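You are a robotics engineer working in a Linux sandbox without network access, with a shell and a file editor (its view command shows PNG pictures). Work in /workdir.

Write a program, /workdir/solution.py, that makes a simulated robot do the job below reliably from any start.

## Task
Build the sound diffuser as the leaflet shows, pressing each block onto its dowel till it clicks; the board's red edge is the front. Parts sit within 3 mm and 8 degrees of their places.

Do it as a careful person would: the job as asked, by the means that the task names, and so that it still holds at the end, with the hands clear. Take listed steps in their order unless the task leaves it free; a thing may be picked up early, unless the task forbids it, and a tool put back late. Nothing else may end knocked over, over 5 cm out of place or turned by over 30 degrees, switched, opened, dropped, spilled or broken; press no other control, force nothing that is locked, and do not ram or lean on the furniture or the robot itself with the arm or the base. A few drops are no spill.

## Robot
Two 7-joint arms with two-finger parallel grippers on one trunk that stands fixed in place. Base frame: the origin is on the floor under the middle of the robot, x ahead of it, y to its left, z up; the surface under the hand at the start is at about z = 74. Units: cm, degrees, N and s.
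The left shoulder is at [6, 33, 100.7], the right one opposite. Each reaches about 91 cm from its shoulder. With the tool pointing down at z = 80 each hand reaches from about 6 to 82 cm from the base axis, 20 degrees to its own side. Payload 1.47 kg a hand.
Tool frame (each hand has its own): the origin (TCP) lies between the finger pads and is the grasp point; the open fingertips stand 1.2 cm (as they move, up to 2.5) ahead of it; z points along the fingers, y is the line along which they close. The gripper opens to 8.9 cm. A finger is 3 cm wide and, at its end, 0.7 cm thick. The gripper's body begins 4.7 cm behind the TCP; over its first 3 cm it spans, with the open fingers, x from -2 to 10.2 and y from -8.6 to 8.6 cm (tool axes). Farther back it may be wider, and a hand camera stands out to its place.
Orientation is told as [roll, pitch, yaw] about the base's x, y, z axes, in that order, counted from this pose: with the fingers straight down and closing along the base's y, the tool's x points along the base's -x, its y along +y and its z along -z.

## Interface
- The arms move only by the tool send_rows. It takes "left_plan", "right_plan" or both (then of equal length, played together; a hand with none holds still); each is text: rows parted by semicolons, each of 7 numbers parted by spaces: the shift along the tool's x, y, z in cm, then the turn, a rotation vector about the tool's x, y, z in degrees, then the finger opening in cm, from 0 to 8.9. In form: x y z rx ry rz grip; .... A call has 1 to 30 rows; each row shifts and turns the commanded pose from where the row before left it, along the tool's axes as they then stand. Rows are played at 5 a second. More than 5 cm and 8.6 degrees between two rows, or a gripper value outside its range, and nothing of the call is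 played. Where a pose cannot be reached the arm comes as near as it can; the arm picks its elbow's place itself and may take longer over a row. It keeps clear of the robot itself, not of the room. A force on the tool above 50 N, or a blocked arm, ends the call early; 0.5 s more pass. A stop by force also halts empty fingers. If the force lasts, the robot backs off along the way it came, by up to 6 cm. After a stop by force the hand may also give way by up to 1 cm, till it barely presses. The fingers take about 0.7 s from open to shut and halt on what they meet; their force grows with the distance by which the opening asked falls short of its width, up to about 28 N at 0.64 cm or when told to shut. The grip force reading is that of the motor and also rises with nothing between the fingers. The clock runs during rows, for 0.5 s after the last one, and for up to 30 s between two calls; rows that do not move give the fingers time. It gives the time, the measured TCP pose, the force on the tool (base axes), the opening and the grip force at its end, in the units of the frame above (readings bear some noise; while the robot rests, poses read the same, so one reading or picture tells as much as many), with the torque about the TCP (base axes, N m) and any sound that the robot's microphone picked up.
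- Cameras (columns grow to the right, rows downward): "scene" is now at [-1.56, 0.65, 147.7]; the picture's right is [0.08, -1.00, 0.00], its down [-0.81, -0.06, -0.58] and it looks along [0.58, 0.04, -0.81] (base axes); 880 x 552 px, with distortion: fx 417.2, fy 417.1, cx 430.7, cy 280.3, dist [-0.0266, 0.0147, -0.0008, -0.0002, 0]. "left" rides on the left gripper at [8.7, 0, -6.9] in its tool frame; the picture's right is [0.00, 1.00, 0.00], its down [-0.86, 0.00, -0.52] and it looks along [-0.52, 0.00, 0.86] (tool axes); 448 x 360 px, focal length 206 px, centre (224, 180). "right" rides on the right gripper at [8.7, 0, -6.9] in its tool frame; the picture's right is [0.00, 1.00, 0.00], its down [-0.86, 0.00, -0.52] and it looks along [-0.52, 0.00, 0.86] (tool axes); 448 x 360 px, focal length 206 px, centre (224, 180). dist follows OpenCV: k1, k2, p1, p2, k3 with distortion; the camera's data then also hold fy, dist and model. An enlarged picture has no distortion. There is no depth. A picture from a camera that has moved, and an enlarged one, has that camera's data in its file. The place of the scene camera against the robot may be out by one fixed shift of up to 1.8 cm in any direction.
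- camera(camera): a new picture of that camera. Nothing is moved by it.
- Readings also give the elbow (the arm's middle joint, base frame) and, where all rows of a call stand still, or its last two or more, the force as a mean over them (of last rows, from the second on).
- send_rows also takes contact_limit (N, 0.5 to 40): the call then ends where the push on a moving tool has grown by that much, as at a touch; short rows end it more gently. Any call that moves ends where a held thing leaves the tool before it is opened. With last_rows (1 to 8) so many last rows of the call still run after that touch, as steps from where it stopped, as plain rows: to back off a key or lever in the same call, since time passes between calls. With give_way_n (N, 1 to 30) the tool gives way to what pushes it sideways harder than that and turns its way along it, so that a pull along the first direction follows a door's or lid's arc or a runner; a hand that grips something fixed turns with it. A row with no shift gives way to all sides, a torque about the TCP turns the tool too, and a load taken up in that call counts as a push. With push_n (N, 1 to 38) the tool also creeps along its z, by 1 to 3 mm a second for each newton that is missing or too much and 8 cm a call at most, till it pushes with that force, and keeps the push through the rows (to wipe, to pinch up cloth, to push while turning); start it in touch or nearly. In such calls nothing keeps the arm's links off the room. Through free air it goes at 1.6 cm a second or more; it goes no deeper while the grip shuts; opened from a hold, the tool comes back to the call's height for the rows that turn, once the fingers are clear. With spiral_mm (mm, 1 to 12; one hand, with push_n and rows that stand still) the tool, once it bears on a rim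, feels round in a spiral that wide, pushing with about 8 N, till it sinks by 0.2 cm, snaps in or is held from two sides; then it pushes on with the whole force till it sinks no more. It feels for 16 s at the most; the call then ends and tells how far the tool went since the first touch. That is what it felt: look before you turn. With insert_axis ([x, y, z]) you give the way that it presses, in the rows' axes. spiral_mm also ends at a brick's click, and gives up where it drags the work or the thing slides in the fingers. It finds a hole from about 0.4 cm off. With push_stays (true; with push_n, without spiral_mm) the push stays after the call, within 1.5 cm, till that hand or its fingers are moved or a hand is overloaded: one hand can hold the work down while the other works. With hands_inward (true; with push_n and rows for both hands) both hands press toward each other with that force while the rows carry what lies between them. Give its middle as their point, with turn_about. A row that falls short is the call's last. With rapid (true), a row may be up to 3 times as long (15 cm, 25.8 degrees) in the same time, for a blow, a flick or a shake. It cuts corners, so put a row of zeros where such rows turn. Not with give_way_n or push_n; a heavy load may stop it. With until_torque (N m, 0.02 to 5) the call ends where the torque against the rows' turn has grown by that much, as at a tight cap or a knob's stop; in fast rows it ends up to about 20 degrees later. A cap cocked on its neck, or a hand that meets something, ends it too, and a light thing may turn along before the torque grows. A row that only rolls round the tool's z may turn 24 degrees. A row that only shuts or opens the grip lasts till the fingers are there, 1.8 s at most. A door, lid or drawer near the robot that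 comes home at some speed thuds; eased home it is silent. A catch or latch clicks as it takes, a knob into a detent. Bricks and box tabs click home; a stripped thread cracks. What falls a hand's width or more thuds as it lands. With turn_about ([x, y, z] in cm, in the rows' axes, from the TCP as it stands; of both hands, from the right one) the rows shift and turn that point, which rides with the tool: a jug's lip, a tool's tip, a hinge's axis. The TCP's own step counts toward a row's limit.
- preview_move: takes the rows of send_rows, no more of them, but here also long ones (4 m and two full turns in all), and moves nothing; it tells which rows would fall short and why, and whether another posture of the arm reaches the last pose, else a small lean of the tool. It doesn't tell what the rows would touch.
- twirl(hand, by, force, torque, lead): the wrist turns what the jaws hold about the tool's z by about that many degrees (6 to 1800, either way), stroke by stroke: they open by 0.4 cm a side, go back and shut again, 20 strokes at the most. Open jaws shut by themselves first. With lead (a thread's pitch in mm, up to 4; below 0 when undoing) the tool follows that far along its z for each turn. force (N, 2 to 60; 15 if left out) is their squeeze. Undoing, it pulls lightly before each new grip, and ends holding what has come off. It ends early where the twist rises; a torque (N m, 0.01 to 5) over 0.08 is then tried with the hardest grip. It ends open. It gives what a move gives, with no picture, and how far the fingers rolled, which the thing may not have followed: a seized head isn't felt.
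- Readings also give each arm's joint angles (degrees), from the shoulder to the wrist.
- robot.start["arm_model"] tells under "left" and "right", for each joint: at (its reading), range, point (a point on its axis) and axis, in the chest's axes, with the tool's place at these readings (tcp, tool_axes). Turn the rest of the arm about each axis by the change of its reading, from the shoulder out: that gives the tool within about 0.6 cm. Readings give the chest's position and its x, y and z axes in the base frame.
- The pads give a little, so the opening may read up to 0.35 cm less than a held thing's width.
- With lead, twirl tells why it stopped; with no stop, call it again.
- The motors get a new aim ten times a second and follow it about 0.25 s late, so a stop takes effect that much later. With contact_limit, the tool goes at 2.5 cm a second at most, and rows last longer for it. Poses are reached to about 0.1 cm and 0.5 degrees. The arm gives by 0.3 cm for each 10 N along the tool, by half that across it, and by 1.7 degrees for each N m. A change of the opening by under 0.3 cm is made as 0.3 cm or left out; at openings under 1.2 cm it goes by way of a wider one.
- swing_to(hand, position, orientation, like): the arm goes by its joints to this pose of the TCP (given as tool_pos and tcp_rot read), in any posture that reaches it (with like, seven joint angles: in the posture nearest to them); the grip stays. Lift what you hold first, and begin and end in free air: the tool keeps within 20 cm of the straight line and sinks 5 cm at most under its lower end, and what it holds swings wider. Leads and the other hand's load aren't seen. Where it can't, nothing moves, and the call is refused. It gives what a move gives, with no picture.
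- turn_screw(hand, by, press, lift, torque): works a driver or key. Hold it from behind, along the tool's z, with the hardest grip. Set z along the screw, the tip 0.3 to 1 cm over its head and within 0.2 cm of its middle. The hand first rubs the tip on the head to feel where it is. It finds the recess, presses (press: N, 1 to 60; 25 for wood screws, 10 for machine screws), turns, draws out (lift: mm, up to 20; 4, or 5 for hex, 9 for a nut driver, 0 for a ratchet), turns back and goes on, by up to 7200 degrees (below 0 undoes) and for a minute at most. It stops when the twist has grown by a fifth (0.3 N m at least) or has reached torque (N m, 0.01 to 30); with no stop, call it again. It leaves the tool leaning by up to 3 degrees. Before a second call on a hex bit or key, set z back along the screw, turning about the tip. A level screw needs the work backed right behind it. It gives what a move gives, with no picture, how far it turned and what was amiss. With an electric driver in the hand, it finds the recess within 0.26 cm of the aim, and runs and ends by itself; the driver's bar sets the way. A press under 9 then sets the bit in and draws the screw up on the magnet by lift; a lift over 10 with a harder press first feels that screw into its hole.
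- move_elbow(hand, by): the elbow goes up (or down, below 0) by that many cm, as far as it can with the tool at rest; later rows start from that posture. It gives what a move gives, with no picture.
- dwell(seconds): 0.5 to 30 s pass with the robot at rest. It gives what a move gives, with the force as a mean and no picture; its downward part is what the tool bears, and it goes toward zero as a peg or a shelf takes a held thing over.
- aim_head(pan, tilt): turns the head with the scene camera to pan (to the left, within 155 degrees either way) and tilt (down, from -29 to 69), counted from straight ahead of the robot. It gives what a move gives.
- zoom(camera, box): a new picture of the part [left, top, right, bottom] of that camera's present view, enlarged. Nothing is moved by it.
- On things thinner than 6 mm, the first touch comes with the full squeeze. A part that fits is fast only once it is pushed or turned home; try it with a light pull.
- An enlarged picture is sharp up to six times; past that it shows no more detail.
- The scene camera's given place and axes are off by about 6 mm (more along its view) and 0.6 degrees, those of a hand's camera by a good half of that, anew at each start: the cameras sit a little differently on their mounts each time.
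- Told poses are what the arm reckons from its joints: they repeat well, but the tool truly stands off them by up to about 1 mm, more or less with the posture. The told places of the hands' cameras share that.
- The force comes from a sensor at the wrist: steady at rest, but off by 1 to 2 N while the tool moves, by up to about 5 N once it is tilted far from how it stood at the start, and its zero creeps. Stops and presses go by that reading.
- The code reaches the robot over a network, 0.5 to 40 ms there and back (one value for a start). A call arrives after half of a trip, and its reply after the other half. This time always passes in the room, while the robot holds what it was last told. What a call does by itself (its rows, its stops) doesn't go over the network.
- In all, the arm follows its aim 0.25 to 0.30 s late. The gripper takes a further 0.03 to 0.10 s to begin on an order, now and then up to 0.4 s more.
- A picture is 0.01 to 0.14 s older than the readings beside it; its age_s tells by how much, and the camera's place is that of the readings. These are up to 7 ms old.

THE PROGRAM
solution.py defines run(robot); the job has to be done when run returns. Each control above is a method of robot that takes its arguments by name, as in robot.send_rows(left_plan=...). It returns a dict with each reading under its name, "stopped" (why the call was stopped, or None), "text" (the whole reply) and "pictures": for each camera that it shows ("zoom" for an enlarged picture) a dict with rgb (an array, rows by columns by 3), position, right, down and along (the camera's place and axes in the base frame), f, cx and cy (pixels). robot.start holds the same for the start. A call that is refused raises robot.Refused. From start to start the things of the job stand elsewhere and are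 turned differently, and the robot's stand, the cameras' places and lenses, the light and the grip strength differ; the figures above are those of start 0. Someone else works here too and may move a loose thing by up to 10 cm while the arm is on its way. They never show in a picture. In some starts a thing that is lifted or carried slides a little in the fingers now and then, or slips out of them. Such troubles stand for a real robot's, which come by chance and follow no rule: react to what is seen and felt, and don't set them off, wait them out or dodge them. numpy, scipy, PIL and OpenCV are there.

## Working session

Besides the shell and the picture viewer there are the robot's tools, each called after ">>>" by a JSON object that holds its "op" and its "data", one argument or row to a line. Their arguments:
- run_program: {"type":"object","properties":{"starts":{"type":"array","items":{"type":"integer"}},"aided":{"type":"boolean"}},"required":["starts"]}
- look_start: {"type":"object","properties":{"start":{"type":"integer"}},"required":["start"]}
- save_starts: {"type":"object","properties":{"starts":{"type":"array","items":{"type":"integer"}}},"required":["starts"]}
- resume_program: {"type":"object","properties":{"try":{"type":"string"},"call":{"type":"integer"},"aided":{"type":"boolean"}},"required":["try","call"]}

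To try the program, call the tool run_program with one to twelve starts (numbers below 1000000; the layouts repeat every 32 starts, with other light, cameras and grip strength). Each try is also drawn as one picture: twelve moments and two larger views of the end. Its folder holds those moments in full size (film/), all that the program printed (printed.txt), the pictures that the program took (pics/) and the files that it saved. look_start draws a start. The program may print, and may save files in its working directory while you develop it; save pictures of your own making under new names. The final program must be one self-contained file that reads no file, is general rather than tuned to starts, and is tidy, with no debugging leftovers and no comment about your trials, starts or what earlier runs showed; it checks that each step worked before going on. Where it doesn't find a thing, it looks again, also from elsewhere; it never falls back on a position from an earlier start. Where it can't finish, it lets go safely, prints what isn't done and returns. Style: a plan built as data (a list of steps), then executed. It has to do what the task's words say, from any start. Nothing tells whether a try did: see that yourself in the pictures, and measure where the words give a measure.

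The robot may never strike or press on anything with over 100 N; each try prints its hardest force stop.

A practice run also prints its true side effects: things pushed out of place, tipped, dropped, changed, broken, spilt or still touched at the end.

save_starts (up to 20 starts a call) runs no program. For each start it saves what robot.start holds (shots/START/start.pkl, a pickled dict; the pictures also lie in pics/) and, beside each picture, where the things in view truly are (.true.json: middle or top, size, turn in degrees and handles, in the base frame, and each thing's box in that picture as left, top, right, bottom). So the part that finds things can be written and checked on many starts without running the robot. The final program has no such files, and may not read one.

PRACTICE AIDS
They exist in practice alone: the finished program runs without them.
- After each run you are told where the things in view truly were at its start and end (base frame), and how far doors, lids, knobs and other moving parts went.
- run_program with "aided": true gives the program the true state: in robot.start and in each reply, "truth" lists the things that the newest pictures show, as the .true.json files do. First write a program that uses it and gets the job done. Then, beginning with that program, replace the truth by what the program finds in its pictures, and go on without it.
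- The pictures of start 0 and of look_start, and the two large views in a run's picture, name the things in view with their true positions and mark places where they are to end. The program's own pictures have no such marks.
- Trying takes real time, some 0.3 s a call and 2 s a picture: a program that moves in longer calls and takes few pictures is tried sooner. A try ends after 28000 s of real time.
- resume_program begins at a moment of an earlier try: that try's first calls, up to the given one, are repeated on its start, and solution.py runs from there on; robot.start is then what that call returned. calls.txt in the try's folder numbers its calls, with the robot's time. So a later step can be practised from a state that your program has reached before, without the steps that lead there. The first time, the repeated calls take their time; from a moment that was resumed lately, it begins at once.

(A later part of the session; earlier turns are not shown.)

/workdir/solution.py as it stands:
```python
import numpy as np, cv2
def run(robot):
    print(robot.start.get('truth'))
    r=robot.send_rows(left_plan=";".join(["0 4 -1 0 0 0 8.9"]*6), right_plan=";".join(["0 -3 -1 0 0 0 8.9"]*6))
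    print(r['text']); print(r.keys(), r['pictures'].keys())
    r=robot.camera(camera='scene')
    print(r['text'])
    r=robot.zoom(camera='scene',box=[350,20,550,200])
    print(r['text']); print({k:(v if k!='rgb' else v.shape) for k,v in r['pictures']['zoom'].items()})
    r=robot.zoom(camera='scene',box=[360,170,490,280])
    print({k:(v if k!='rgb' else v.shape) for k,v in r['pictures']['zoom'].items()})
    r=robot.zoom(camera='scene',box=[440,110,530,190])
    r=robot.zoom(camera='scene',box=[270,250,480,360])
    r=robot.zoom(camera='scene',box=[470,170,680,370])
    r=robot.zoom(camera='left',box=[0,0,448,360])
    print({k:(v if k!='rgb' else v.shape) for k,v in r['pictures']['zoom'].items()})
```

View /workdir/runs/003_start0/pics/003_zoom.png

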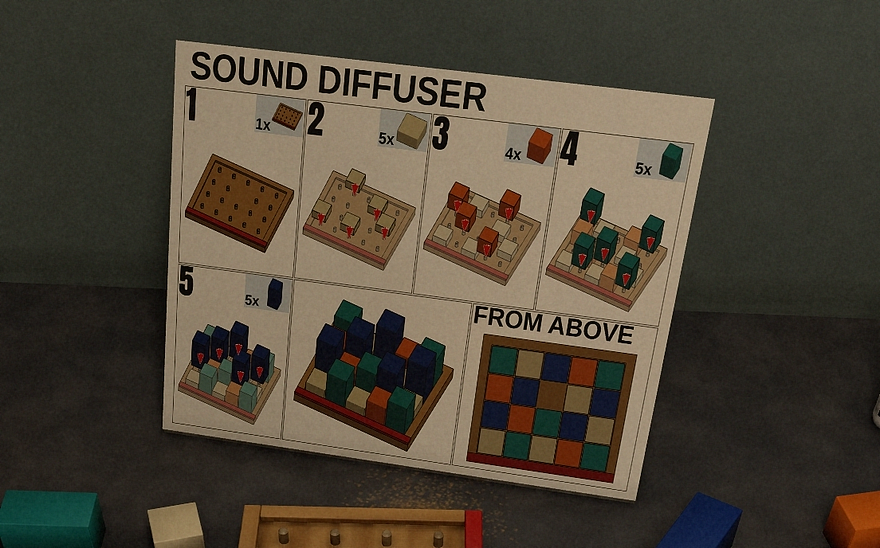

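View /workdir/runs/003_start0/pics/004_zoom.png

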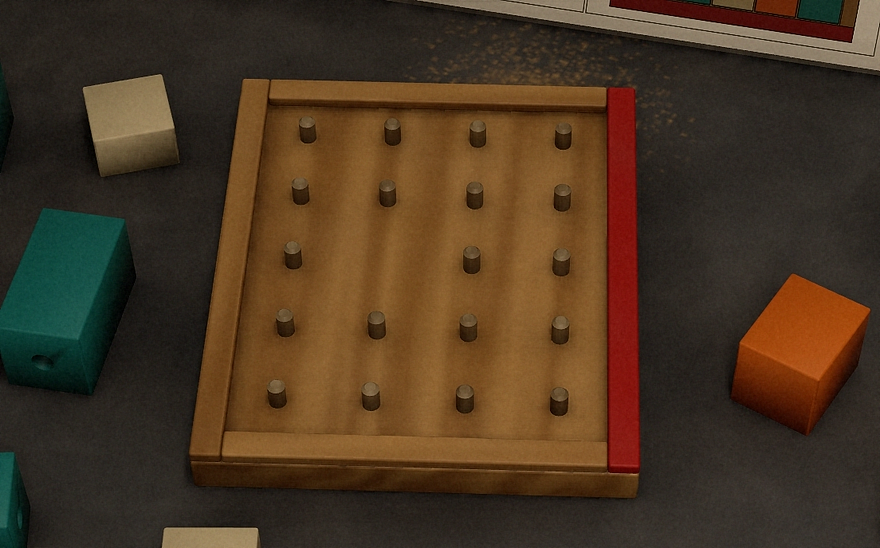

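View /workdir/runs/003_start0/pics/005_zoom.png

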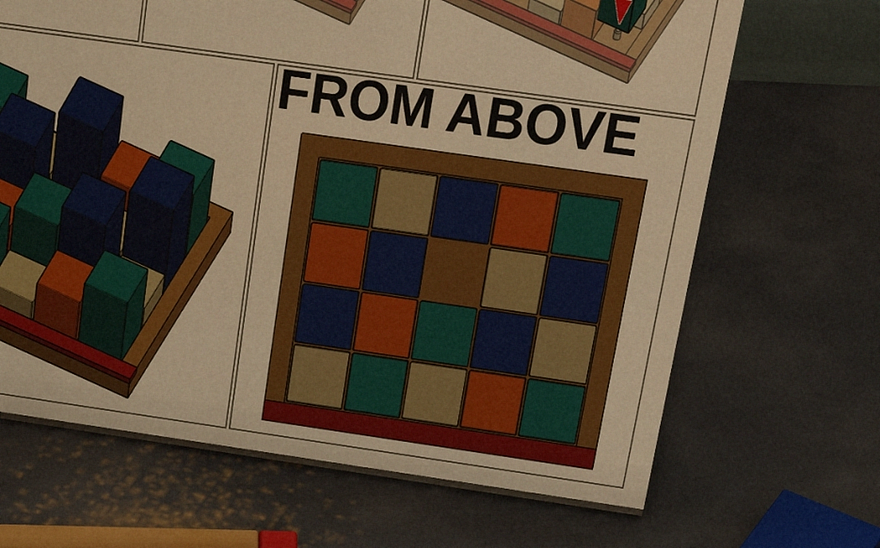

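View /workdir/runs/003_start0/pics/006_zoom.png

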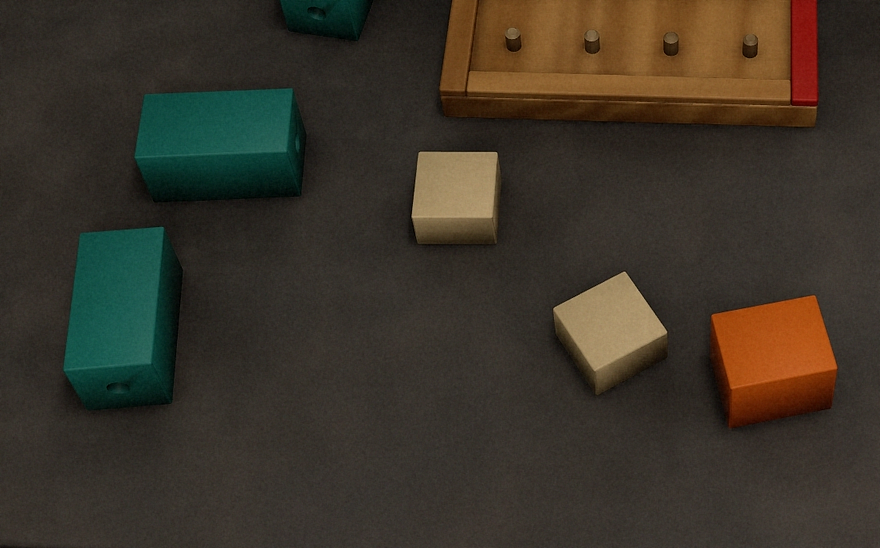

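View /workdir/runs/003_start0/pics/007_zoom.png

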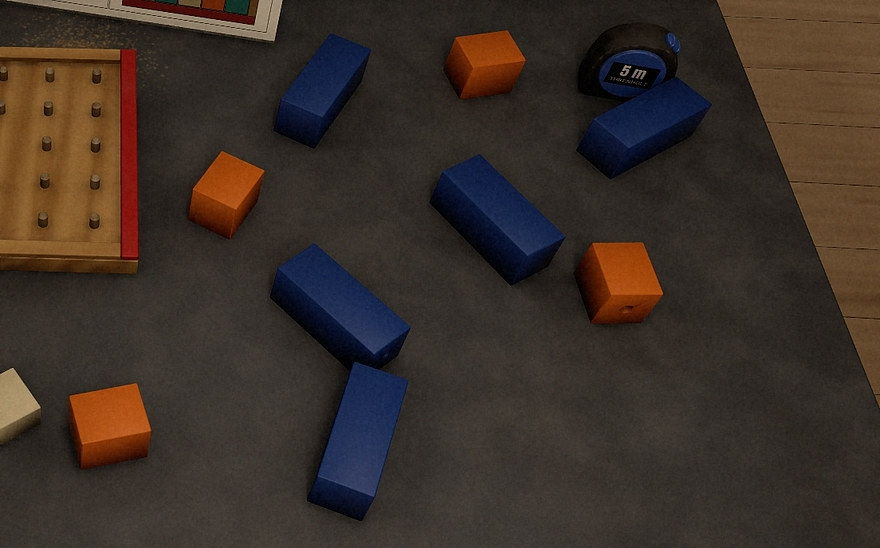

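View /workdir/runs/003_start0/film.png

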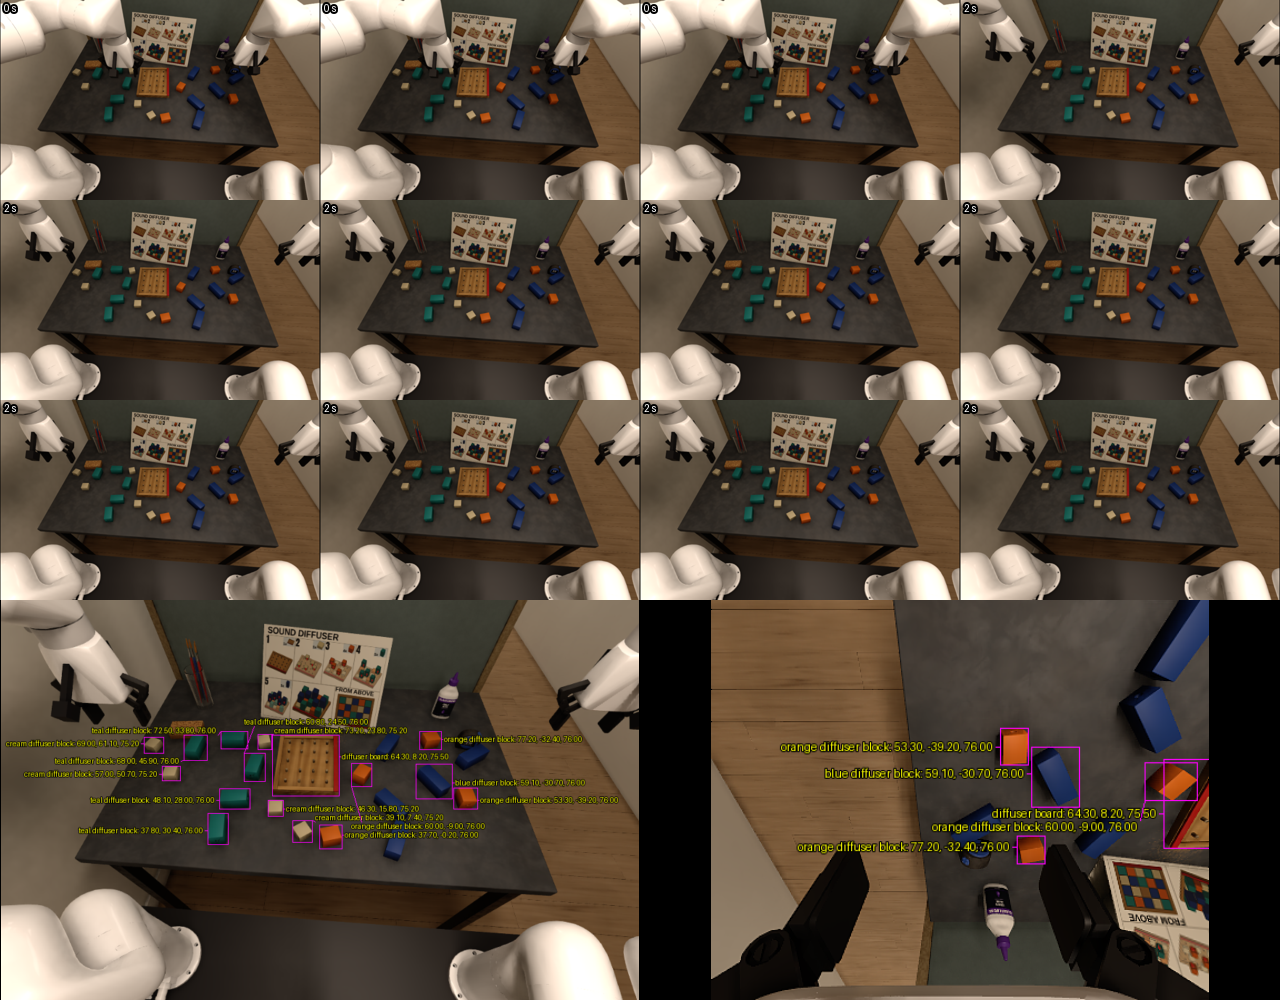

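```bash
cd /workdir; cat > st.py <<'E'
import pickle,json,numpy as np
for s in range(32):
    S=pickle.load(open(f'shots/{s}/start.pkl','rb'))
    th={}
    for c in ['scene','left','right']:
        for t in json.load(open(f'shots/{s}/pics/000_{c}.true.json'))['things']:
            th[(t['name'],tuple(t['centre']))]=t
    b=[t for t in th.values() if 'board' in t['name']]
    bl=[t for t in th.values() if 'block' in t['name'] and 'diffuser' in t['name']]
    P=np.array([t['centre'] for t in bl])
    sh=np.array([[6,33],[6,-33]])
    d=np.min(np.linalg.norm(P[:,None,:2]-sh[None],axis=2),axis=1)
    tl=sorted(set((t['name'][:2],t['tilt']) for t in bl))
    oth=set(t['name'] for t in th.values() if 'diffuser' not in t['name'])
    D=np.linalg.norm(P[:,None,:2]-P[None,:,:2],axis=2)+np.eye(len(P))*99
    print(s,b[0]['centre'],b[0]['size'],b[0]['yaw'],len(bl),'x',P[:,0].min(),P[:,0].max(),'y',P[:,1].min(),P[:,1].max(),'d %.0f %.0f'%(d.min(),d.max()),'minD %.1f'%D.min(),tl,oth,S['head pan, tilt'],S['pictures']['scene']['position'],S['chest position'][2], S['left_tool_pos'],S['right_tool_pos'])
E
python3 st.py
```

```text
0 [64.3, 8.2, 75.5] [23.7, 19.6, 3.0] 2.0 15 x 37.7 77.2 y -39.2 61.1 d 32 71 minD 7.7 [('bl', 90), ('cr', 0), ('or', 90), ('te', 90)] set() [4.3, 54.4] [ -1.56   0.65 147.7 ] 100.71 [42.56, 18.14, 103.68] [49.56, -30.61, 101.72]
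1 [48.0, -3.6, 75.5] [23.7, 19.6, 3.0] -175.0 15 x 29.6 66.6 y -61.0 43.9 d 27 67 minD 9.1 [('bl', 90), ('cr', 0), ('or', 0), ('or', 90), ('te', 90)] set() [-0.8, 55.8] [-1.7400e+00 -1.2000e-01  1.4748e+02] 100.7 [44.1, 14.03, 106.43] [42.29, -18.8, 107.39]
2 [67.5, 0.0, 75.5] [23.7, 19.6, 3.0] -90.0 15 x 45.9 82.8 y -40.5 49.7 d 41 77 minD 8.4 [('bl', 90), ('cr', 0), ('or', 90), ('te', 90)] set() [-0.3, 50.0] [-9.7000e-01 -5.0000e-02  1.4839e+02] 100.67 [43.05, 16.99, 107.37] [41.97, -19.49, 105.08]
3 [67.5, 5.0, 75.5] [23.7, 19.6, 3.0] -90.0 15 x 45.3 82.0 y -42.3 55.7 d 40 77 minD 8.0 [('bl', 90), ('cr', 0), ('or', 90), ('te', 90)] set() [1.8, 50.7] [ -1.07   0.29 148.27] 100.69 [44.74, 23.55, 99.98] [38.02, -9.32, 108.69]
4 [63.3, -8.2, 75.5] [23.7, 19.6, 3.0] -85.0 15 x 34.9 69.8 y -48.5 46.7 d 32 65 minD 7.7 [('bl', 90), ('cr', 0), ('or', 90), ('te', 90)] set() [-0.8, 54.3] [-1.530e+00 -1.100e-01  1.477e+02] 100.71 [44.17, 13.71, 103.73] [38.87, -25.13, 109.03]
5 [62.5, 1.4, 75.5] [23.7, 19.6, 3.0] -63.0 15 x 31.9 76.9 y -46.0 54.6 d 26 71 minD 8.0 [('bl', 90), ('cr', 0), ('or', 90), ('te', 90)] set() [4.2, 52.5] [ -1.31   0.65 147.98] 100.7 [43.87, 14.68, 101.7] [43.63, -15.58, 105.68]
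6 [70.9, -7.4, 75.5] [23.7, 19.6, 3.0] -173.0 15 x 48.8 81.2 y -52.5 36.8 d 46 77 minD 8.3 [('bl', 90), ('cr', 0), ('or', 90), ('te', 90)] set() [-6.7, 50.6] [ -1.11  -1.07 148.29] 100.72 [43.06, 16.89, 107.04] [39.36, -24.39, 106.95]
7 [61.6, -11.9, 75.5] [23.7, 19.6, 3.0] -106.0 15 x 35.1 73.7 y -50.5 43.9 d 30 70 minD 9.1 [('bl', 90), ('cr', 0), ('or', 90), ('te', 90)] set() [-5.3, 53.9] [ -1.51  -0.81 147.77] 100.72 [38.66, 6.25, 107.91] [46.21, -32.32, 104.44]
8 [45.2, -2.4, 75.5] [23.7, 19.6, 3.0] -76.0 15 x 40.6 71.2 y -33.5 59.7 d 35 67 minD 7.3 [('bl', 90), ('cr', 0), ('or', 90), ('te', 90)] set() [0.1, 53.1] [-1.3700e+00  1.0000e-02  1.4789e+02] 100.71 [44.95, 11.02, 102.98] [42.02, -19.3, 103.06]
9 [62.5, 0.0, 75.5] [23.7, 19.6, 3.0] -90.0 15 x 36.2 76.9 y -54.0 52.0 d 33 71 minD 9.0 [('bl', 90), ('cr', 0), ('or', 90), ('te', 90)] set() [2.4, 52.8] [ -1.33   0.36 147.94] 100.7 [41.71, 20.16, 105.01] [43.49, -15.85, 101.96]
10 [62.5, -10.0, 75.5] [23.7, 19.6, 3.0] 179.0 15 x 32.4 71.4 y -51.8 40.2 d 36 67 minD 7.5 [('bl', 90), ('cr', 0), ('or', 90), ('te', 90)] set() [-6.5, 55.5] [ -1.75  -0.95 147.53] 100.69 [44.57, 12.46, 103.0] [36.26, -28.74, 108.73]
11 [71.8, 9.3, 75.5] [23.7, 19.6, 3.0] -88.0 15 x 43.5 80.4 y -27.4 65.7 d 38 74 minD 7.6 [('bl', 90), ('cr', 0), ('or', 0), ('or', 90), ('te', 90)] set() [8.4, 51.2] [ -1.22   1.32 148.19] 100.71 [42.12, 27.39, 102.62] [43.97, -14.36, 99.79]
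12 [65.7, -6.7, 75.5] [23.7, 19.6, 3.0] -87.0 15 x 42.4 76.3 y -41.9 52.0 d 37 71 minD 7.1 [('bl', 90), ('cr', 0), ('or', 90), ('te', 90)] set() [-8.4, 54.3] [ -1.61  -1.27 147.72] 100.69 [43.13, 16.78, 102.74] [40.49, -22.47, 103.91]
13 [65.5, -13.0, 75.5] [23.7, 19.6, 3.0] -7.0 15 x 36.7 76.7 y -45.1 48.5 d 31 71 minD 7.5 [('bl', 90), ('cr', 0), ('or', 90), ('te', 90)] set() [-3.3, 52.4] [ -1.28  -0.51 148.01] 100.71 [48.85, 9.49, 107.26] [43.59, -30.86, 100.28]
14 [66.6, -7.5, 75.5] [23.7, 19.6, 3.0] -83.0 15 x 37.8 71.6 y -50.0 43.2 d 33 68 minD 7.4 [('bl', 90), ('cr', 0), ('or', 90), ('te', 90)] set() [-3.6, 53.7] [ -1.46  -0.55 147.8 ] 100.71 [38.52, 7.04, 105.46] [39.38, -24.42, 109.04]
15 [63.7, 5.5, 75.5] [23.7, 19.6, 3.0] -91.0 15 x 40.6 80.5 y -42.3 52.9 d 35 75 minD 7.9 [('bl', 90), ('cr', 0), ('or', 90), ('te', 90)] set() [4.8, 52.6] [ -1.33   0.74 147.98] 100.68 [42.37, 18.48, 108.37] [60.76, -26.69, 98.27]
16 [69.1, 0.4, 75.5] [23.7, 19.6, 3.0] -92.0 15 x 35.8 72.5 y -41.7 53.5 d 30 68 minD 8.7 [('bl', 90), ('cr', 0), ('or', 90), ('te', 90)] set() [5.3, 54.3] [ -1.57   0.81 147.72] 100.69 [42.17, 19.0, 107.77] [44.19, -13.73, 101.68]
17 [64.4, 8.0, 75.5] [23.7, 19.6, 3.0] -90.0 15 x 35.1 74.9 y -34.3 60.0 d 34 69 minD 7.7 [('bl', 90), ('cr', 0), ('or', 90), ('te', 90)] set() [-2.7, 54.7] [ -1.59  -0.41 147.65] 100.69 [39.65, 23.9, 108.5] [37.98, -9.57, 107.64]
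18 [62.1, -5.9, 75.5] [23.7, 19.6, 3.0] 93.0 15 x 32.6 74.1 y -54.7 43.9 d 28 71 minD 8.6 [('bl', 90), ('cr', 0), ('or', 90), ('te', 90)] set() [-8.2, 55.7] [ -1.8   -1.22 147.51] 100.7 [38.24, 8.51, 107.51] [37.45, -27.13, 106.58]
19 [64.4, 5.1, 75.5] [23.7, 19.6, 3.0] 78.0 15 x 34.0 75.0 y -36.6 48.5 d 28 71 minD 8.3 [('bl', 90), ('cr', 0), ('or', 90), ('te', 90)] set() [1.8, 53.7] [ -1.45   0.27 147.8 ] 100.7 [42.12, 19.22, 108.7] [44.89, -11.32, 101.42]
20 [66.8, -1.5, 75.5] [23.7, 19.6, 3.0] 162.0 15 x 37.4 80.2 y -43.2 52.8 d 35 74 minD 8.4 [('bl', 90), ('cr', 0), ('or', 90), ('te', 90)] set() [-0.8, 53.1] [-1.360e+00 -1.200e-01  1.479e+02] 100.69 [39.95, 23.45, 107.17] [44.79, -11.81, 99.36]
21 [46.3, 4.6, 75.5] [23.7, 19.6, 3.0] -170.0 15 x 36.5 77.4 y -36.5 57.8 d 33 72 minD 7.6 [('bl', 90), ('cr', 0), ('or', 90), ('te', 90)] set() [1.2, 54.3] [ -1.53   0.18 147.71] 100.71 [47.09, 25.19, 98.9] [44.83, -11.22, 103.88]
22 [65.4, 3.3, 75.5] [23.7, 19.6, 3.0] -3.0 15 x 41.7 78.4 y -50.5 55.8 d 40 75 minD 8.6 [('bl', 90), ('cr', 0), ('or', 90), ('te', 90)] set() [1.6, 51.5] [ -1.16   0.25 148.15] 100.7 [44.56, 29.44, 104.72] [37.53, -11.25, 107.49]
23 [57.5, 9.7, 75.5] [23.7, 19.6, 3.0] 93.0 15 x 35.4 69.9 y -27.3 63.1 d 33 66 minD 10.2 [('bl', 90), ('cr', 0), ('or', 90), ('te', 90)] set() [5.7, 53.4] [ -1.45   0.88 147.85] 100.7 [42.87, 17.34, 104.24] [42.99, -17.14, 104.33]
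24 [54.2, 5.1, 75.5] [23.7, 19.6, 3.0] -177.0 15 x 35.7 77.0 y -40.7 59.4 d 32 74 minD 8.9 [('bl', 90), ('cr', 0), ('or', 90), ('te', 90)] set() [10.7, 54.8] [ -1.74   1.6  147.64] 100.7 [46.71, 25.94, 102.55] [44.48, -13.03, 99.07]
25 [66.4, 1.8, 75.5] [23.7, 19.6, 3.0] -94.0 15 x 37.6 83.5 y -55.1 50.3 d 32 78 minD 9.1 [('bl', 90), ('cr', 0), ('or', 90), ('te', 90)] set() [2.4, 51.6] [ -1.17   0.37 148.14] 100.71 [42.5, 18.46, 101.09] [44.48, -12.49, 101.26]
26 [74.6, -0.1, 75.5] [23.7, 19.6, 3.0] -89.0 15 x 49.6 75.5 y -51.9 50.4 d 46 70 minD 6.4 [('bl', 90), ('cr', 0), ('or', 90), ('te', 90)] set() [-5.0, 49.5] [ -0.94  -0.81 148.47] 100.71 [43.49, 15.85, 99.92] [41.38, -20.58, 102.49]
27 [64.7, -3.4, 75.5] [23.7, 19.6, 3.0] -92.0 15 x 41.8 74.0 y -59.8 48.9 d 39 70 minD 7.6 [('bl', 90), ('cr', 0), ('or', 90), ('te', 90)] set() [-5.0, 53.0] [ -1.38  -0.78 147.91] 100.69 [44.19, 13.8, 102.0] [45.53, -20.75, 100.27]
28 [65.4, 11.9, 75.5] [23.7, 19.6, 3.0] -84.0 15 x 36.3 74.4 y -28.0 65.2 d 40 70 minD 7.0 [('bl', 90), ('cr', 0), ('or', 90), ('te', 90)] set() [6.4, 53.1] [ -1.42   0.99 147.9 ] 100.7 [46.86, 25.64, 98.14] [44.19, -13.82, 98.09]
29 [69.0, 0.0, 75.5] [23.7, 19.6, 3.0] 3.0 15 x 36.2 71.2 y -53.4 51.5 d 30 67 minD 8.1 [('bl', 90), ('cr', 0), ('or', 90), ('te', 90)] set() [-2.0, 52.6] [ -1.31  -0.32 147.97] 100.7 [42.89, 17.36, 102.85] [46.76, -27.4, 99.13]
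30 [53.8, -4.2, 75.5] [23.7, 19.6, 3.0] 6.0 15 x 35.2 69.8 y -48.9 54.5 d 29 67 minD 6.8 [('bl', 90), ('cr', 0), ('or', 90), ('te', 0), ('te', 90)] set() [-3.8, 55.9] [ -1.76  -0.56 147.48] 100.71 [42.68, 17.88, 100.85] [41.79, -19.88, 105.16]
31 [70.8, -1.7, 75.5] [23.7, 19.6, 3.0] -101.0 15 x 48.9 87.6 y -55.4 43.2 d 44 82 minD 8.3 [('bl', 90), ('cr', 0), ('or', 90), ('te', 90)] set() [2.8, 53.0] [ -1.36   0.43 147.91] 100.71 [49.05, 21.24, 99.34] [42.34, -18.57, 104.78]
```

```bash
cd /workdir; cat > m.py <<'E'
import pickle,numpy as np,cv2,sys
def proj(c,P):
    d=P-c['position']; x=d@c['right'];y=d@c['down'];z=d@c['along']
    x=x/z;y=y/z
    k=c['dist'];r=x*x+y*y;g=1+k[0]*r+k[1]*r*r
    return np.stack([c['f']*(x*g+2*k[2]*x*y+k[3]*(r+2*x*x))+c['cx'],c['fy']*(y*g+k[2]*(r+2*y*y)+2*k[3]*x*y)+c['cy']],-1)
import json
out=[]
for s in range(32):
    c=pickle.load(open(f'shots/{s}/start.pkl','rb'))['pictures']['scene']
    z=json.load(open(f'shots/{s}/pics/000_scene.true.json'))['things'][0]['foot_top_z'][0]
    X,Y=np.meshgrid(np.arange(100,10,-1/3),np.arange(80,-80,-1/3),indexing='ij')
    uv=proj(c,np.stack([X,Y,X*0+z],-1)).astype(np.float32)
    im=cv2.remap(c['rgb'],uv[...,0],uv[...,1],cv2.INTER_LINEAR)
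    im=(255*(im/255.)**.7).astype(np.uint8)
    for x in (20,30,40): cv2.line(im,(0,(100-x)*3),(480,(100-x)*3),(255,255,0),1)
    for y in (33,-33): cv2.line(im,((80-y)*3,200),((80-y)*3,270),(255,255,0),1)
    cv2.putText(im,str(s),(5,20),0,.7,(255,0,0),2)
    out.append(im)
for g in range(2):
    m=np.vstack([np.hstack(out[g*16+4*r:g*16+4*r+4]) for r in range(4)])
    cv2.imwrite(f'v/t{g}.png',m[...,::-1])
E
python3 m.py
```

```text
(no output)
```

View /workdir/v/t0.png

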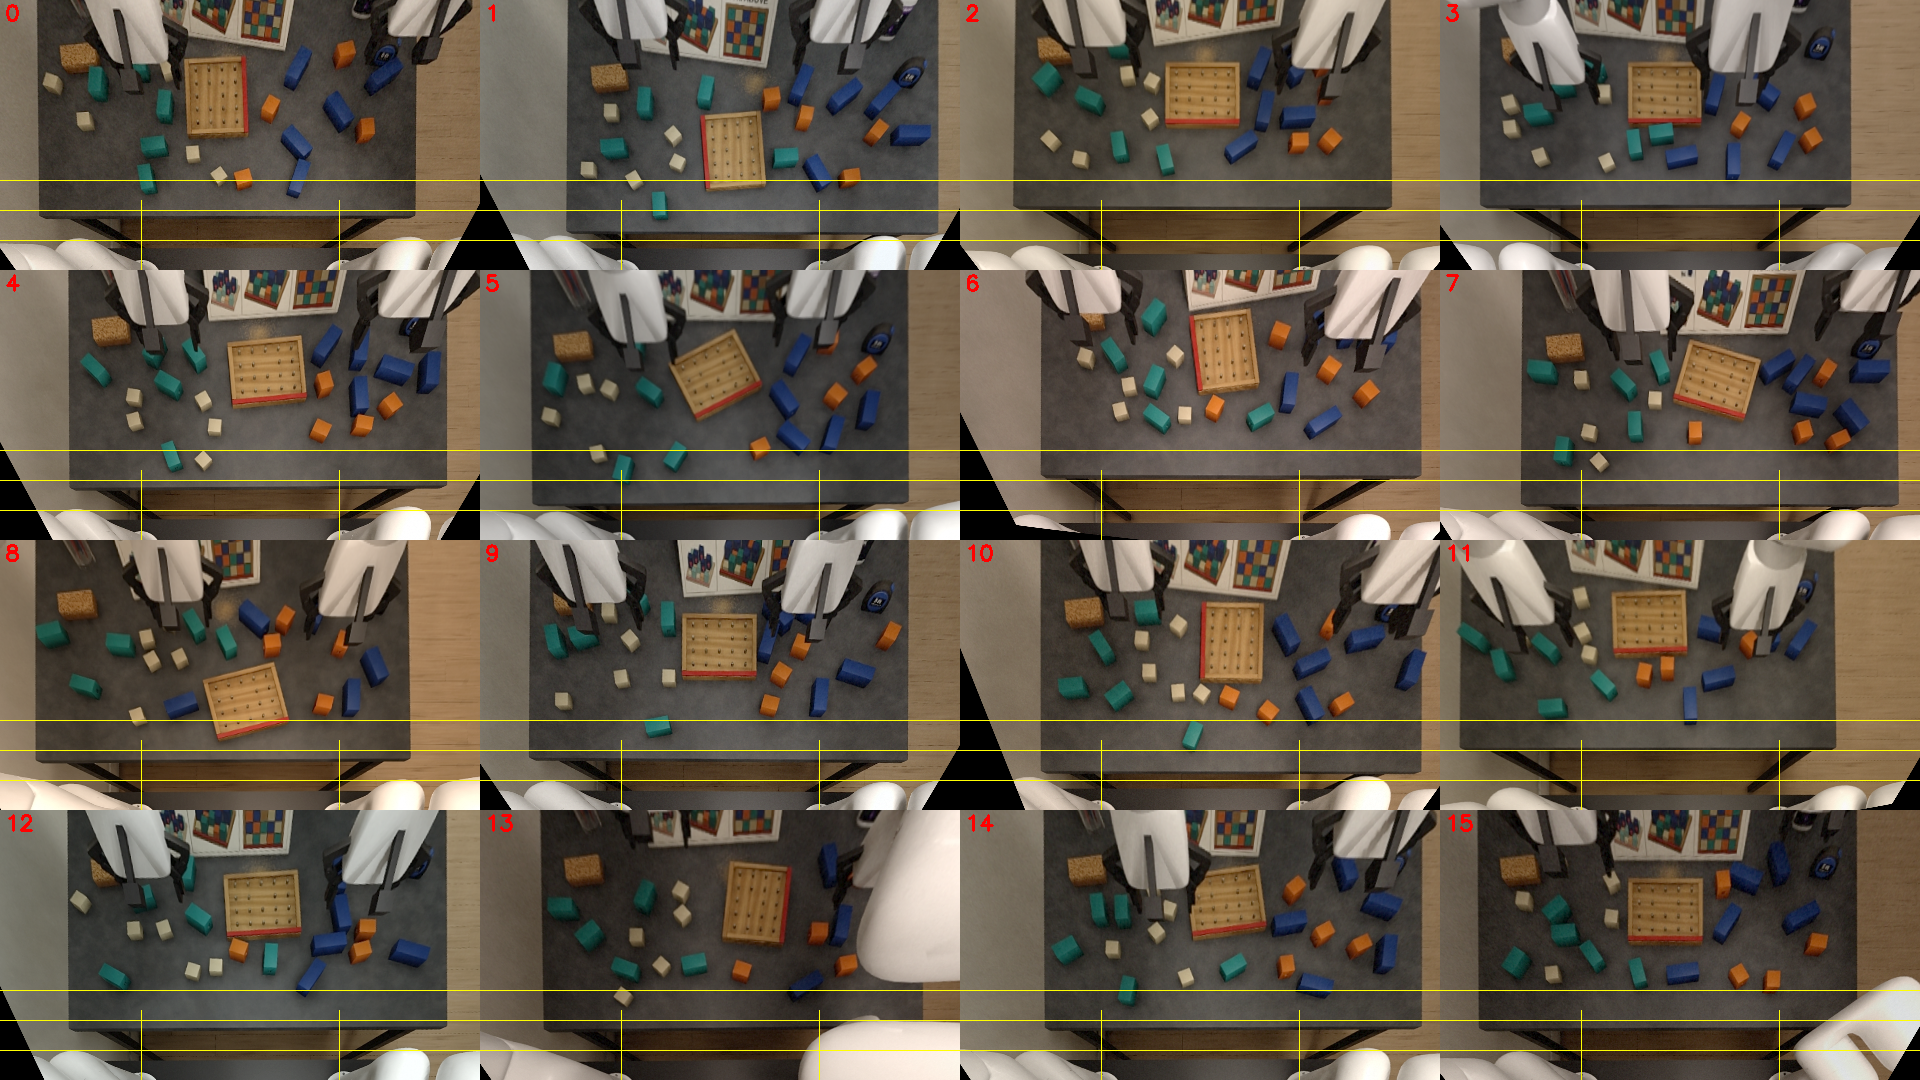

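View /workdir/v/t1.png

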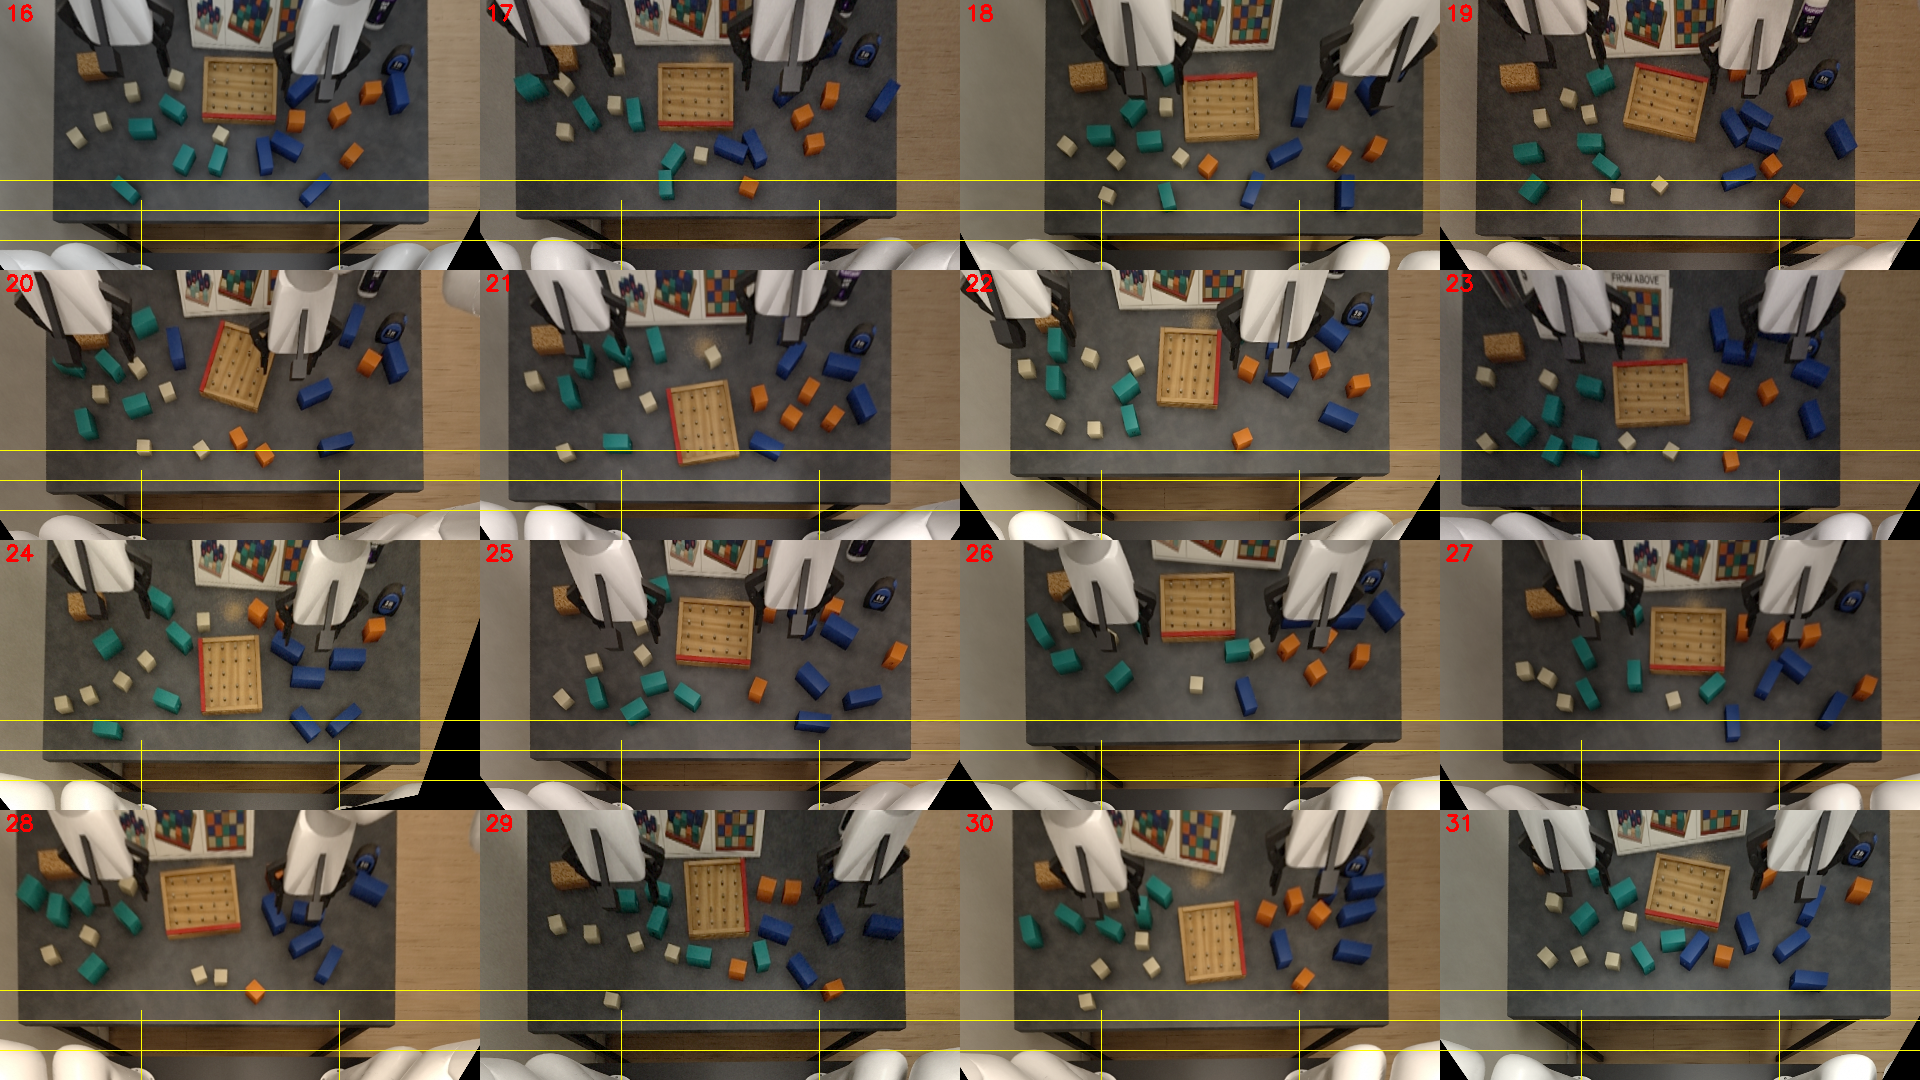

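```bash
cd /workdir; mkdir -p dev; cat > dev/base.py <<'E'
import numpy as np, cv2, time, pickle
from scipy.spatial.transform import Rotation as Rot
R0=np.diag([-1.,1,-1])
def rpy2R(r): return Rot.from_euler('xyz',r,degrees=True).as_matrix()@R0
def R2rpy(R): return Rot.from_matrix(R@R0.T).as_euler('xyz',degrees=True)
def rv(v): return Rot.from_rotvec(np.array(v,float),degrees=True).as_matrix()
class H:
    def __init__(s,robot,side):
        s.r=robot;s.side=side;s.grip=8.9;s.last=robot.start
    def pose(s): return np.array(s.last[s.side+'_tool_pos']),rpy2R(s.last[s.side+'_tcp_rot'])
    def rows(s,p,R=None,grip=None,step=4,turn=8,hold=0):
        p0,Ra=s.pose()
        if R is None:R=Ra
        if grip is not None:s.grip=grip
        w=Rot.from_matrix(Ra.T@R).as_rotvec(degrees=True)
        n=int(max(1,np.ceil(np.linalg.norm(p-p0)/step),np.ceil(np.linalg.norm(w)/turn)))
        out=[]
        for i in range(n):
            d=(Ra@rv(w*i/n)).T@(p-p0)/n
            out.append(list(d)+list(w/n)+[s.grip])
        out+=[[0]*6+[s.grip]]*hold
        return out
    def send(s,rows,**k):
        for i in range(0,len(rows),30):
            s.last=s.r.send_rows(**{s.side+'_plan':';'.join(' '.join('%.4f'%v for v in r) for r in rows[i:i+30])},**k)
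            if s.last['stopped']:break
        return s.last
    def go(s,p,R=None,grip=None,step=4,hold=0,**k):
        return s.send(s.rows(np.array(p,float),R,grip,step,hold=hold),**k)
    def setgrip(s,g):
        s.grip=g; return s.send([[0]*6+[g]])
    def swing(s,p,R,like=None):
        k={} if like is None else dict(like=[float(a) for a in like])
        s.last=s.r.swing_to(hand=s.side,position=[float(a) for a in p],orientation=[float(a) for a in R2rpy(R)],**k)
        return s.last
    def show(s,tag=''):
        L=s.last;d=s.side
        extra=[l for l in L['text'].split('\n') if not l.startswith(('left','right','chest','head','time'))]
        print(tag,'t',L['time'],L[d+'_tool_pos'],L[d+'_tcp_rot'],'F',L[d+'_force'],'T',L[d+'_ft_torque'],'gap',L[d+'_finger_gap'],L[d+'_gripper_force'],'q',L[d+'_joint angles'],'STOP' if L['stopped'] else '',L['stopped'] or '',extra)
def proj(c,P):
    d=np.asarray(P,float)-c['position']; x=d@c['right'];y=d@c['down'];z=d@c['along']
    x=x/z;y=y/z
    if 'dist' in c:
        k=c['dist'];r=x*x+y*y;g=1+k[0]*r+k[1]*r*r
        x,y=x*g+2*k[2]*x*y+k[3]*(r+2*x*x),y*g+k[2]*(r+2*y*y)+2*k[3]*x*y
    return np.stack([c['f']*x+c['cx'],c.get('fy',c['f'])*y+c['cy']],-1)
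def zoomat(robot,name,c,P,half):
    u,v=proj(c,P); h,w=c['rgb'].shape[:2]
    hx=half;hy=half*h/w
    u=np.clip(u,hx,w-hx);v=np.clip(v,hy,h-hy)
    return robot.zoom(camera=name,box=[int(u-hx),int(v-hy),int(u+hx),int(v+hy)])['pictures']['zoom']
E
cat > dev/e1.py <<'E'
def run(robot):
    L=H(robot,'left');Rr=H(robot,'right')
    Rr.go([35,-50,105]);Rr.show()
    c=robot.start['pictures']['scene']
    P=np.array([38,6,106.])
    v=P-c['position'];v/=np.linalg.norm(v)
    z=np.array([0,-1,0.]);z-=v*(z@v);z/=np.linalg.norm(z)
    out=[]
    for nm,y in (('side',v),('front',np.cross(z,v))):
      for sg in (1,-1):
        yy=y*sg
        x=np.cross(yy,z)
        if nm=='side' and x[2]<0: continue
        if nm=='front' and x@v<0: continue
        R=np.stack([x,yy,z],1)
        t=time.time()
        try: L.swing(P,R)
        except robot.Refused as e:
            print('refused',e);continue
        L.show(nm);print('real',time.time()-t)
        for g in (8.9,5.0,4.0,0):
            L.setgrip(g);L.show()
            if g!=5.0 or nm=='front':
                p=zoomat(robot,'scene',c,P-z*7,130)
                out.append((nm,g,L.pose(),p))
            if nm=='side': out.append(('hand',g,L.pose(),robot.camera(camera='left')['pictures']['left']))
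    pickle.dump(out,open('grip.pkl','wb'))
E
cat dev/base.py dev/e1.py > solution.py
```

```text
(no output)
```

>>> {"op": "run_program", "data": {
  "starts": [0],
  "aided": true
}}

```text
start 0: the program ran to its end; ended at 16 s after 22 calls; force stops 0; side effects: none; picture: runs/004_start0/film.png
truly, at the start (base frame, cm): diffuser board middle [64.3, 8.2, 75.5], turned 2.0 degrees; cream diffuser block middle [39.1, 7.4, 75.2], turned 126.0 degrees; cream diffuser block middle [69.0, 61.1, 75.2], turned 162.0 degrees; cream diffuser block middle [73.2, 23.8, 75.2], turned -162.0 degrees; cream diffuser block middle [46.3, 15.8, 75.2], turned 94.0 degrees; cream diffuser block middle [57.0, 50.7, 75.2], turned 5.0 degrees; orange diffuser block middle [37.7, -0.2, 76.0], turned 106.0 degrees; orange diffuser block middle [60.0, -9.0, 76.0], turned 151.0 degrees; orange diffuser block middle [53.3, -39.2, 76.0], turned 5.0 degrees; orange diffuser block middle [77.2, -32.4, 76.0], turned 105.0 degrees; teal diffuser block middle [72.5, 33.8, 76.0], turned -89.0 degrees; teal diffuser block middle [60.8, 24.5, 76.0], turned -6.0 degrees; teal diffuser block middle [37.8, 30.4, 76.0], turned 10.0 degrees; teal diffuser block middle [68.0, 45.9, 76.0], turned 176.0 degrees; teal diffuser block middle [48.1, 28.0, 76.0], turned 97.0 degrees; blue diffuser block middle [59.1, -30.7, 76.0], turned -147.0 degrees
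truly, at the end (base frame, cm): diffuser board middle [64.3, 8.2, 75.5], turned 2.0 degrees; cream diffuser block middle [39.1, 7.4, 75.2], turned 126.0 degrees; cream diffuser block middle [46.3, 15.8, 75.2], turned 94.0 degrees; cream diffuser block middle [57.0, 50.7, 75.2], turned 5.0 degrees; orange diffuser block middle [37.7, -0.2, 76.0], turned 106.0 degrees; orange diffuser block middle [60.0, -9.0, 76.0], turned 151.0 degrees; orange diffuser block middle [53.3, -39.2, 76.0], turned 5.0 degrees; orange diffuser block middle [77.2, -32.4, 76.0], turned 105.0 degrees; teal diffuser block middle [37.8, 30.4, 76.0], turned 10.0 degrees; teal diffuser block middle [48.1, 28.0, 76.0], turned 97.0 degrees; blue diffuser block middle [59.1, -30.7, 76.0], turned -147.0 degrees; blue diffuser block middle [70.3, -45.0, 76.0], turned 125.0 degrees; blue diffuser block middle [49.0, -17.3, 76.0], turned 42.0 degrees; blue diffuser block middle [72.9, -17.7, 76.0], turned 151.0 degrees; blue diffuser block middle [37.9, -17.9, 76.0], turned 161.0 degrees
 t 2.0 [34.95, -50.03, 105.01] [0.1, -0.3, 0.0] F [0.1, 0.0, 0.3] T [0.0, 0.03, 0.0] gap 8.88 0.0 q [51.0, -59.9, -49.2, 126.0, -41.6, 99.1, -167.4]   []
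side t 4.4 [37.97, 6.03, 105.98] [84.6, 43.3, 179.8] F [0.2, -0.3, -0.5] T [-0.12, 0.11, -0.05] gap 8.88 0.0 q [70.3, -39.0, -53.8, 153.4, 80.3, 47.8, -84.1]   []
real 1.1934475898742676
 t 5.2 [37.98, 6.03, 106.0] [84.5, 43.5, 179.7] F [0.3, -0.2, -0.5] T [-0.13, 0.11, -0.07] gap 8.88 0.2 q [70.2, -39.0, -53.7, 153.3, 80.2, 47.8, -84.2]   []
 t 6.5 [37.98, 6.03, 106.0] [84.5, 43.5, 179.7] F [0.5, -0.3, -0.5] T [-0.12, 0.12, -0.1] gap 5.02 0.0 q [70.2, -39.0, -53.7, 153.3, 80.2, 47.8, -84.2]   []
 t 7.5 [37.98, 6.03, 106.0] [84.5, 43.5, 179.7] F [0.3, -0.2, -0.6] T [-0.14, 0.11, -0.08] gap 3.99 0.1 q [70.2, -39.0, -53.7, 153.3, 80.2, 47.8, -84.2]   []
 t 8.7 [37.98, 6.03, 106.0] [84.5, 43.5, 179.7] F [0.3, -0.2, -0.4] T [-0.11, 0.12, -0.08] gap 0.0 22.3 q [70.2, -39.0, -53.7, 153.3, 80.2, 47.8, -84.2]   []
front t 11.5 [37.99, 5.99, 106.02] [84.3, -46.4, -172.1] F [0.4, -0.2, -0.7] T [-0.16, 0.11, -0.1] gap 0.0 22.3 q [28.0, -22.4, -18.7, 153.1, 91.6, 72.0, 4.1]   []
real 1.4899640083312988
 t 12.9 [37.99, 5.99, 106.02] [84.3, -46.4, -172.1] F [0.5, -0.4, -0.7] T [-0.15, 0.11, -0.11] gap 8.88 0.0 q [28.1, -22.5, -18.7, 153.1, 91.6, 71.9, 4.1]   []
 t 14.1 [37.99, 5.99, 106.02] [84.3, -46.4, -172.1] F [0.4, -0.3, -0.6] T [-0.14, 0.11, -0.1] gap 4.95 0.1 q [28.1, -22.5, -18.7, 153.1, 91.6, 71.9, 4.1]   []
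 t 15.1 [37.99, 5.99, 106.02] [84.3, -46.4, -172.1] F [0.5, -0.4, -0.7] T [-0.15, 0.11, -0.11] gap 3.96 0.0 q [28.1, -22.5, -18.7, 153.1, 91.6, 71.9, 4.1]   []
 t 16.3 [37.99, 5.99, 106.02] [84.3, -46.4, -172.1] F [0.5, -0.3, -0.7] T [-0.16, 0.11, -0.11] gap 0.0 22.7 q [28.1, -22.5, -18.7, 153.1, 91.6, 71.9, 4.1]   []
```

```bash
cd /workdir; cat > dev/g.py <<'E'
from base import *
D=pickle.load(open('runs/004_start0/grip.pkl','rb'))
ims=[]
for nm,g,(p,R),c in D:
    if nm=='hand': continue
    # rectify onto tool plane
    s=30
    A,B=np.meshgrid(np.arange(-24,4,1/s),np.arange(12,-9,-1/s))
    ax=0 if nm=='side' else 1
    P=p+A[...,None]*R[:,2]+B[...,None]*R[:,ax]
    uv=proj(c,P).astype(np.float32)
    im=cv2.remap(c['rgb'],uv[...,0],uv[...,1],cv2.INTER_LINEAR)
    im=(255*(im/255.)**.55).astype(np.uint8)
    o=im.copy()
    for a in range(-24,4,2): cv2.line(o,((a+24)*s,0),((a+24)*s,1000),(0,255,255) if a else (255,0,0),1);cv2.putText(im,str(a),((a+24)*s,12),0,.45,(255,255,0));cv2.putText(o,str(a),((a+24)*s,12),0,.45,(255,255,0))
    for b in range(-8,12,2): cv2.line(o,(0,(12-b)*s),(1000,(12-b)*s),(0,255,255) if b else (255,0,0),1);cv2.putText(im,str(b),(0,(12-b)*s),0,.45,(255,255,0));cv2.putText(o,str(b),(0,(12-b)*s),0,.45,(255,255,0))
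    ims.append(cv2.addWeighted(im,.6,o,.4,0))
cv2.imwrite('v/g.png',np.vstack([np.hstack([ims[0],ims[1]]),np.hstack([ims[3],ims[5]])])[...,::-1])
cv2.imwrite('v/h.png',np.hstack([c['rgb'] for nm,g,_,c in D if nm=='hand'])[...,::-1])
E
cd /workdir; PYTHONPATH=dev python3 dev/g.py
```

```text
Traceback (most recent call last):
  File "/workdir/dev/g.py", line 1, in <module>
    from base import *
  File "/workdir/dev/base.py", line 1, in <module>
    import numpy as np, cv2, time, pickle
ModuleNotFoundError: No module named 'cv2'
```

View /workdir/v/g.png

```text
The path /workdir/v/g.png does not exist. Please provide a valid path.
```

```bash
cd /workdir; echo $PYTHONPATH; python3 dev/g.py
```

```text
(no output)
```

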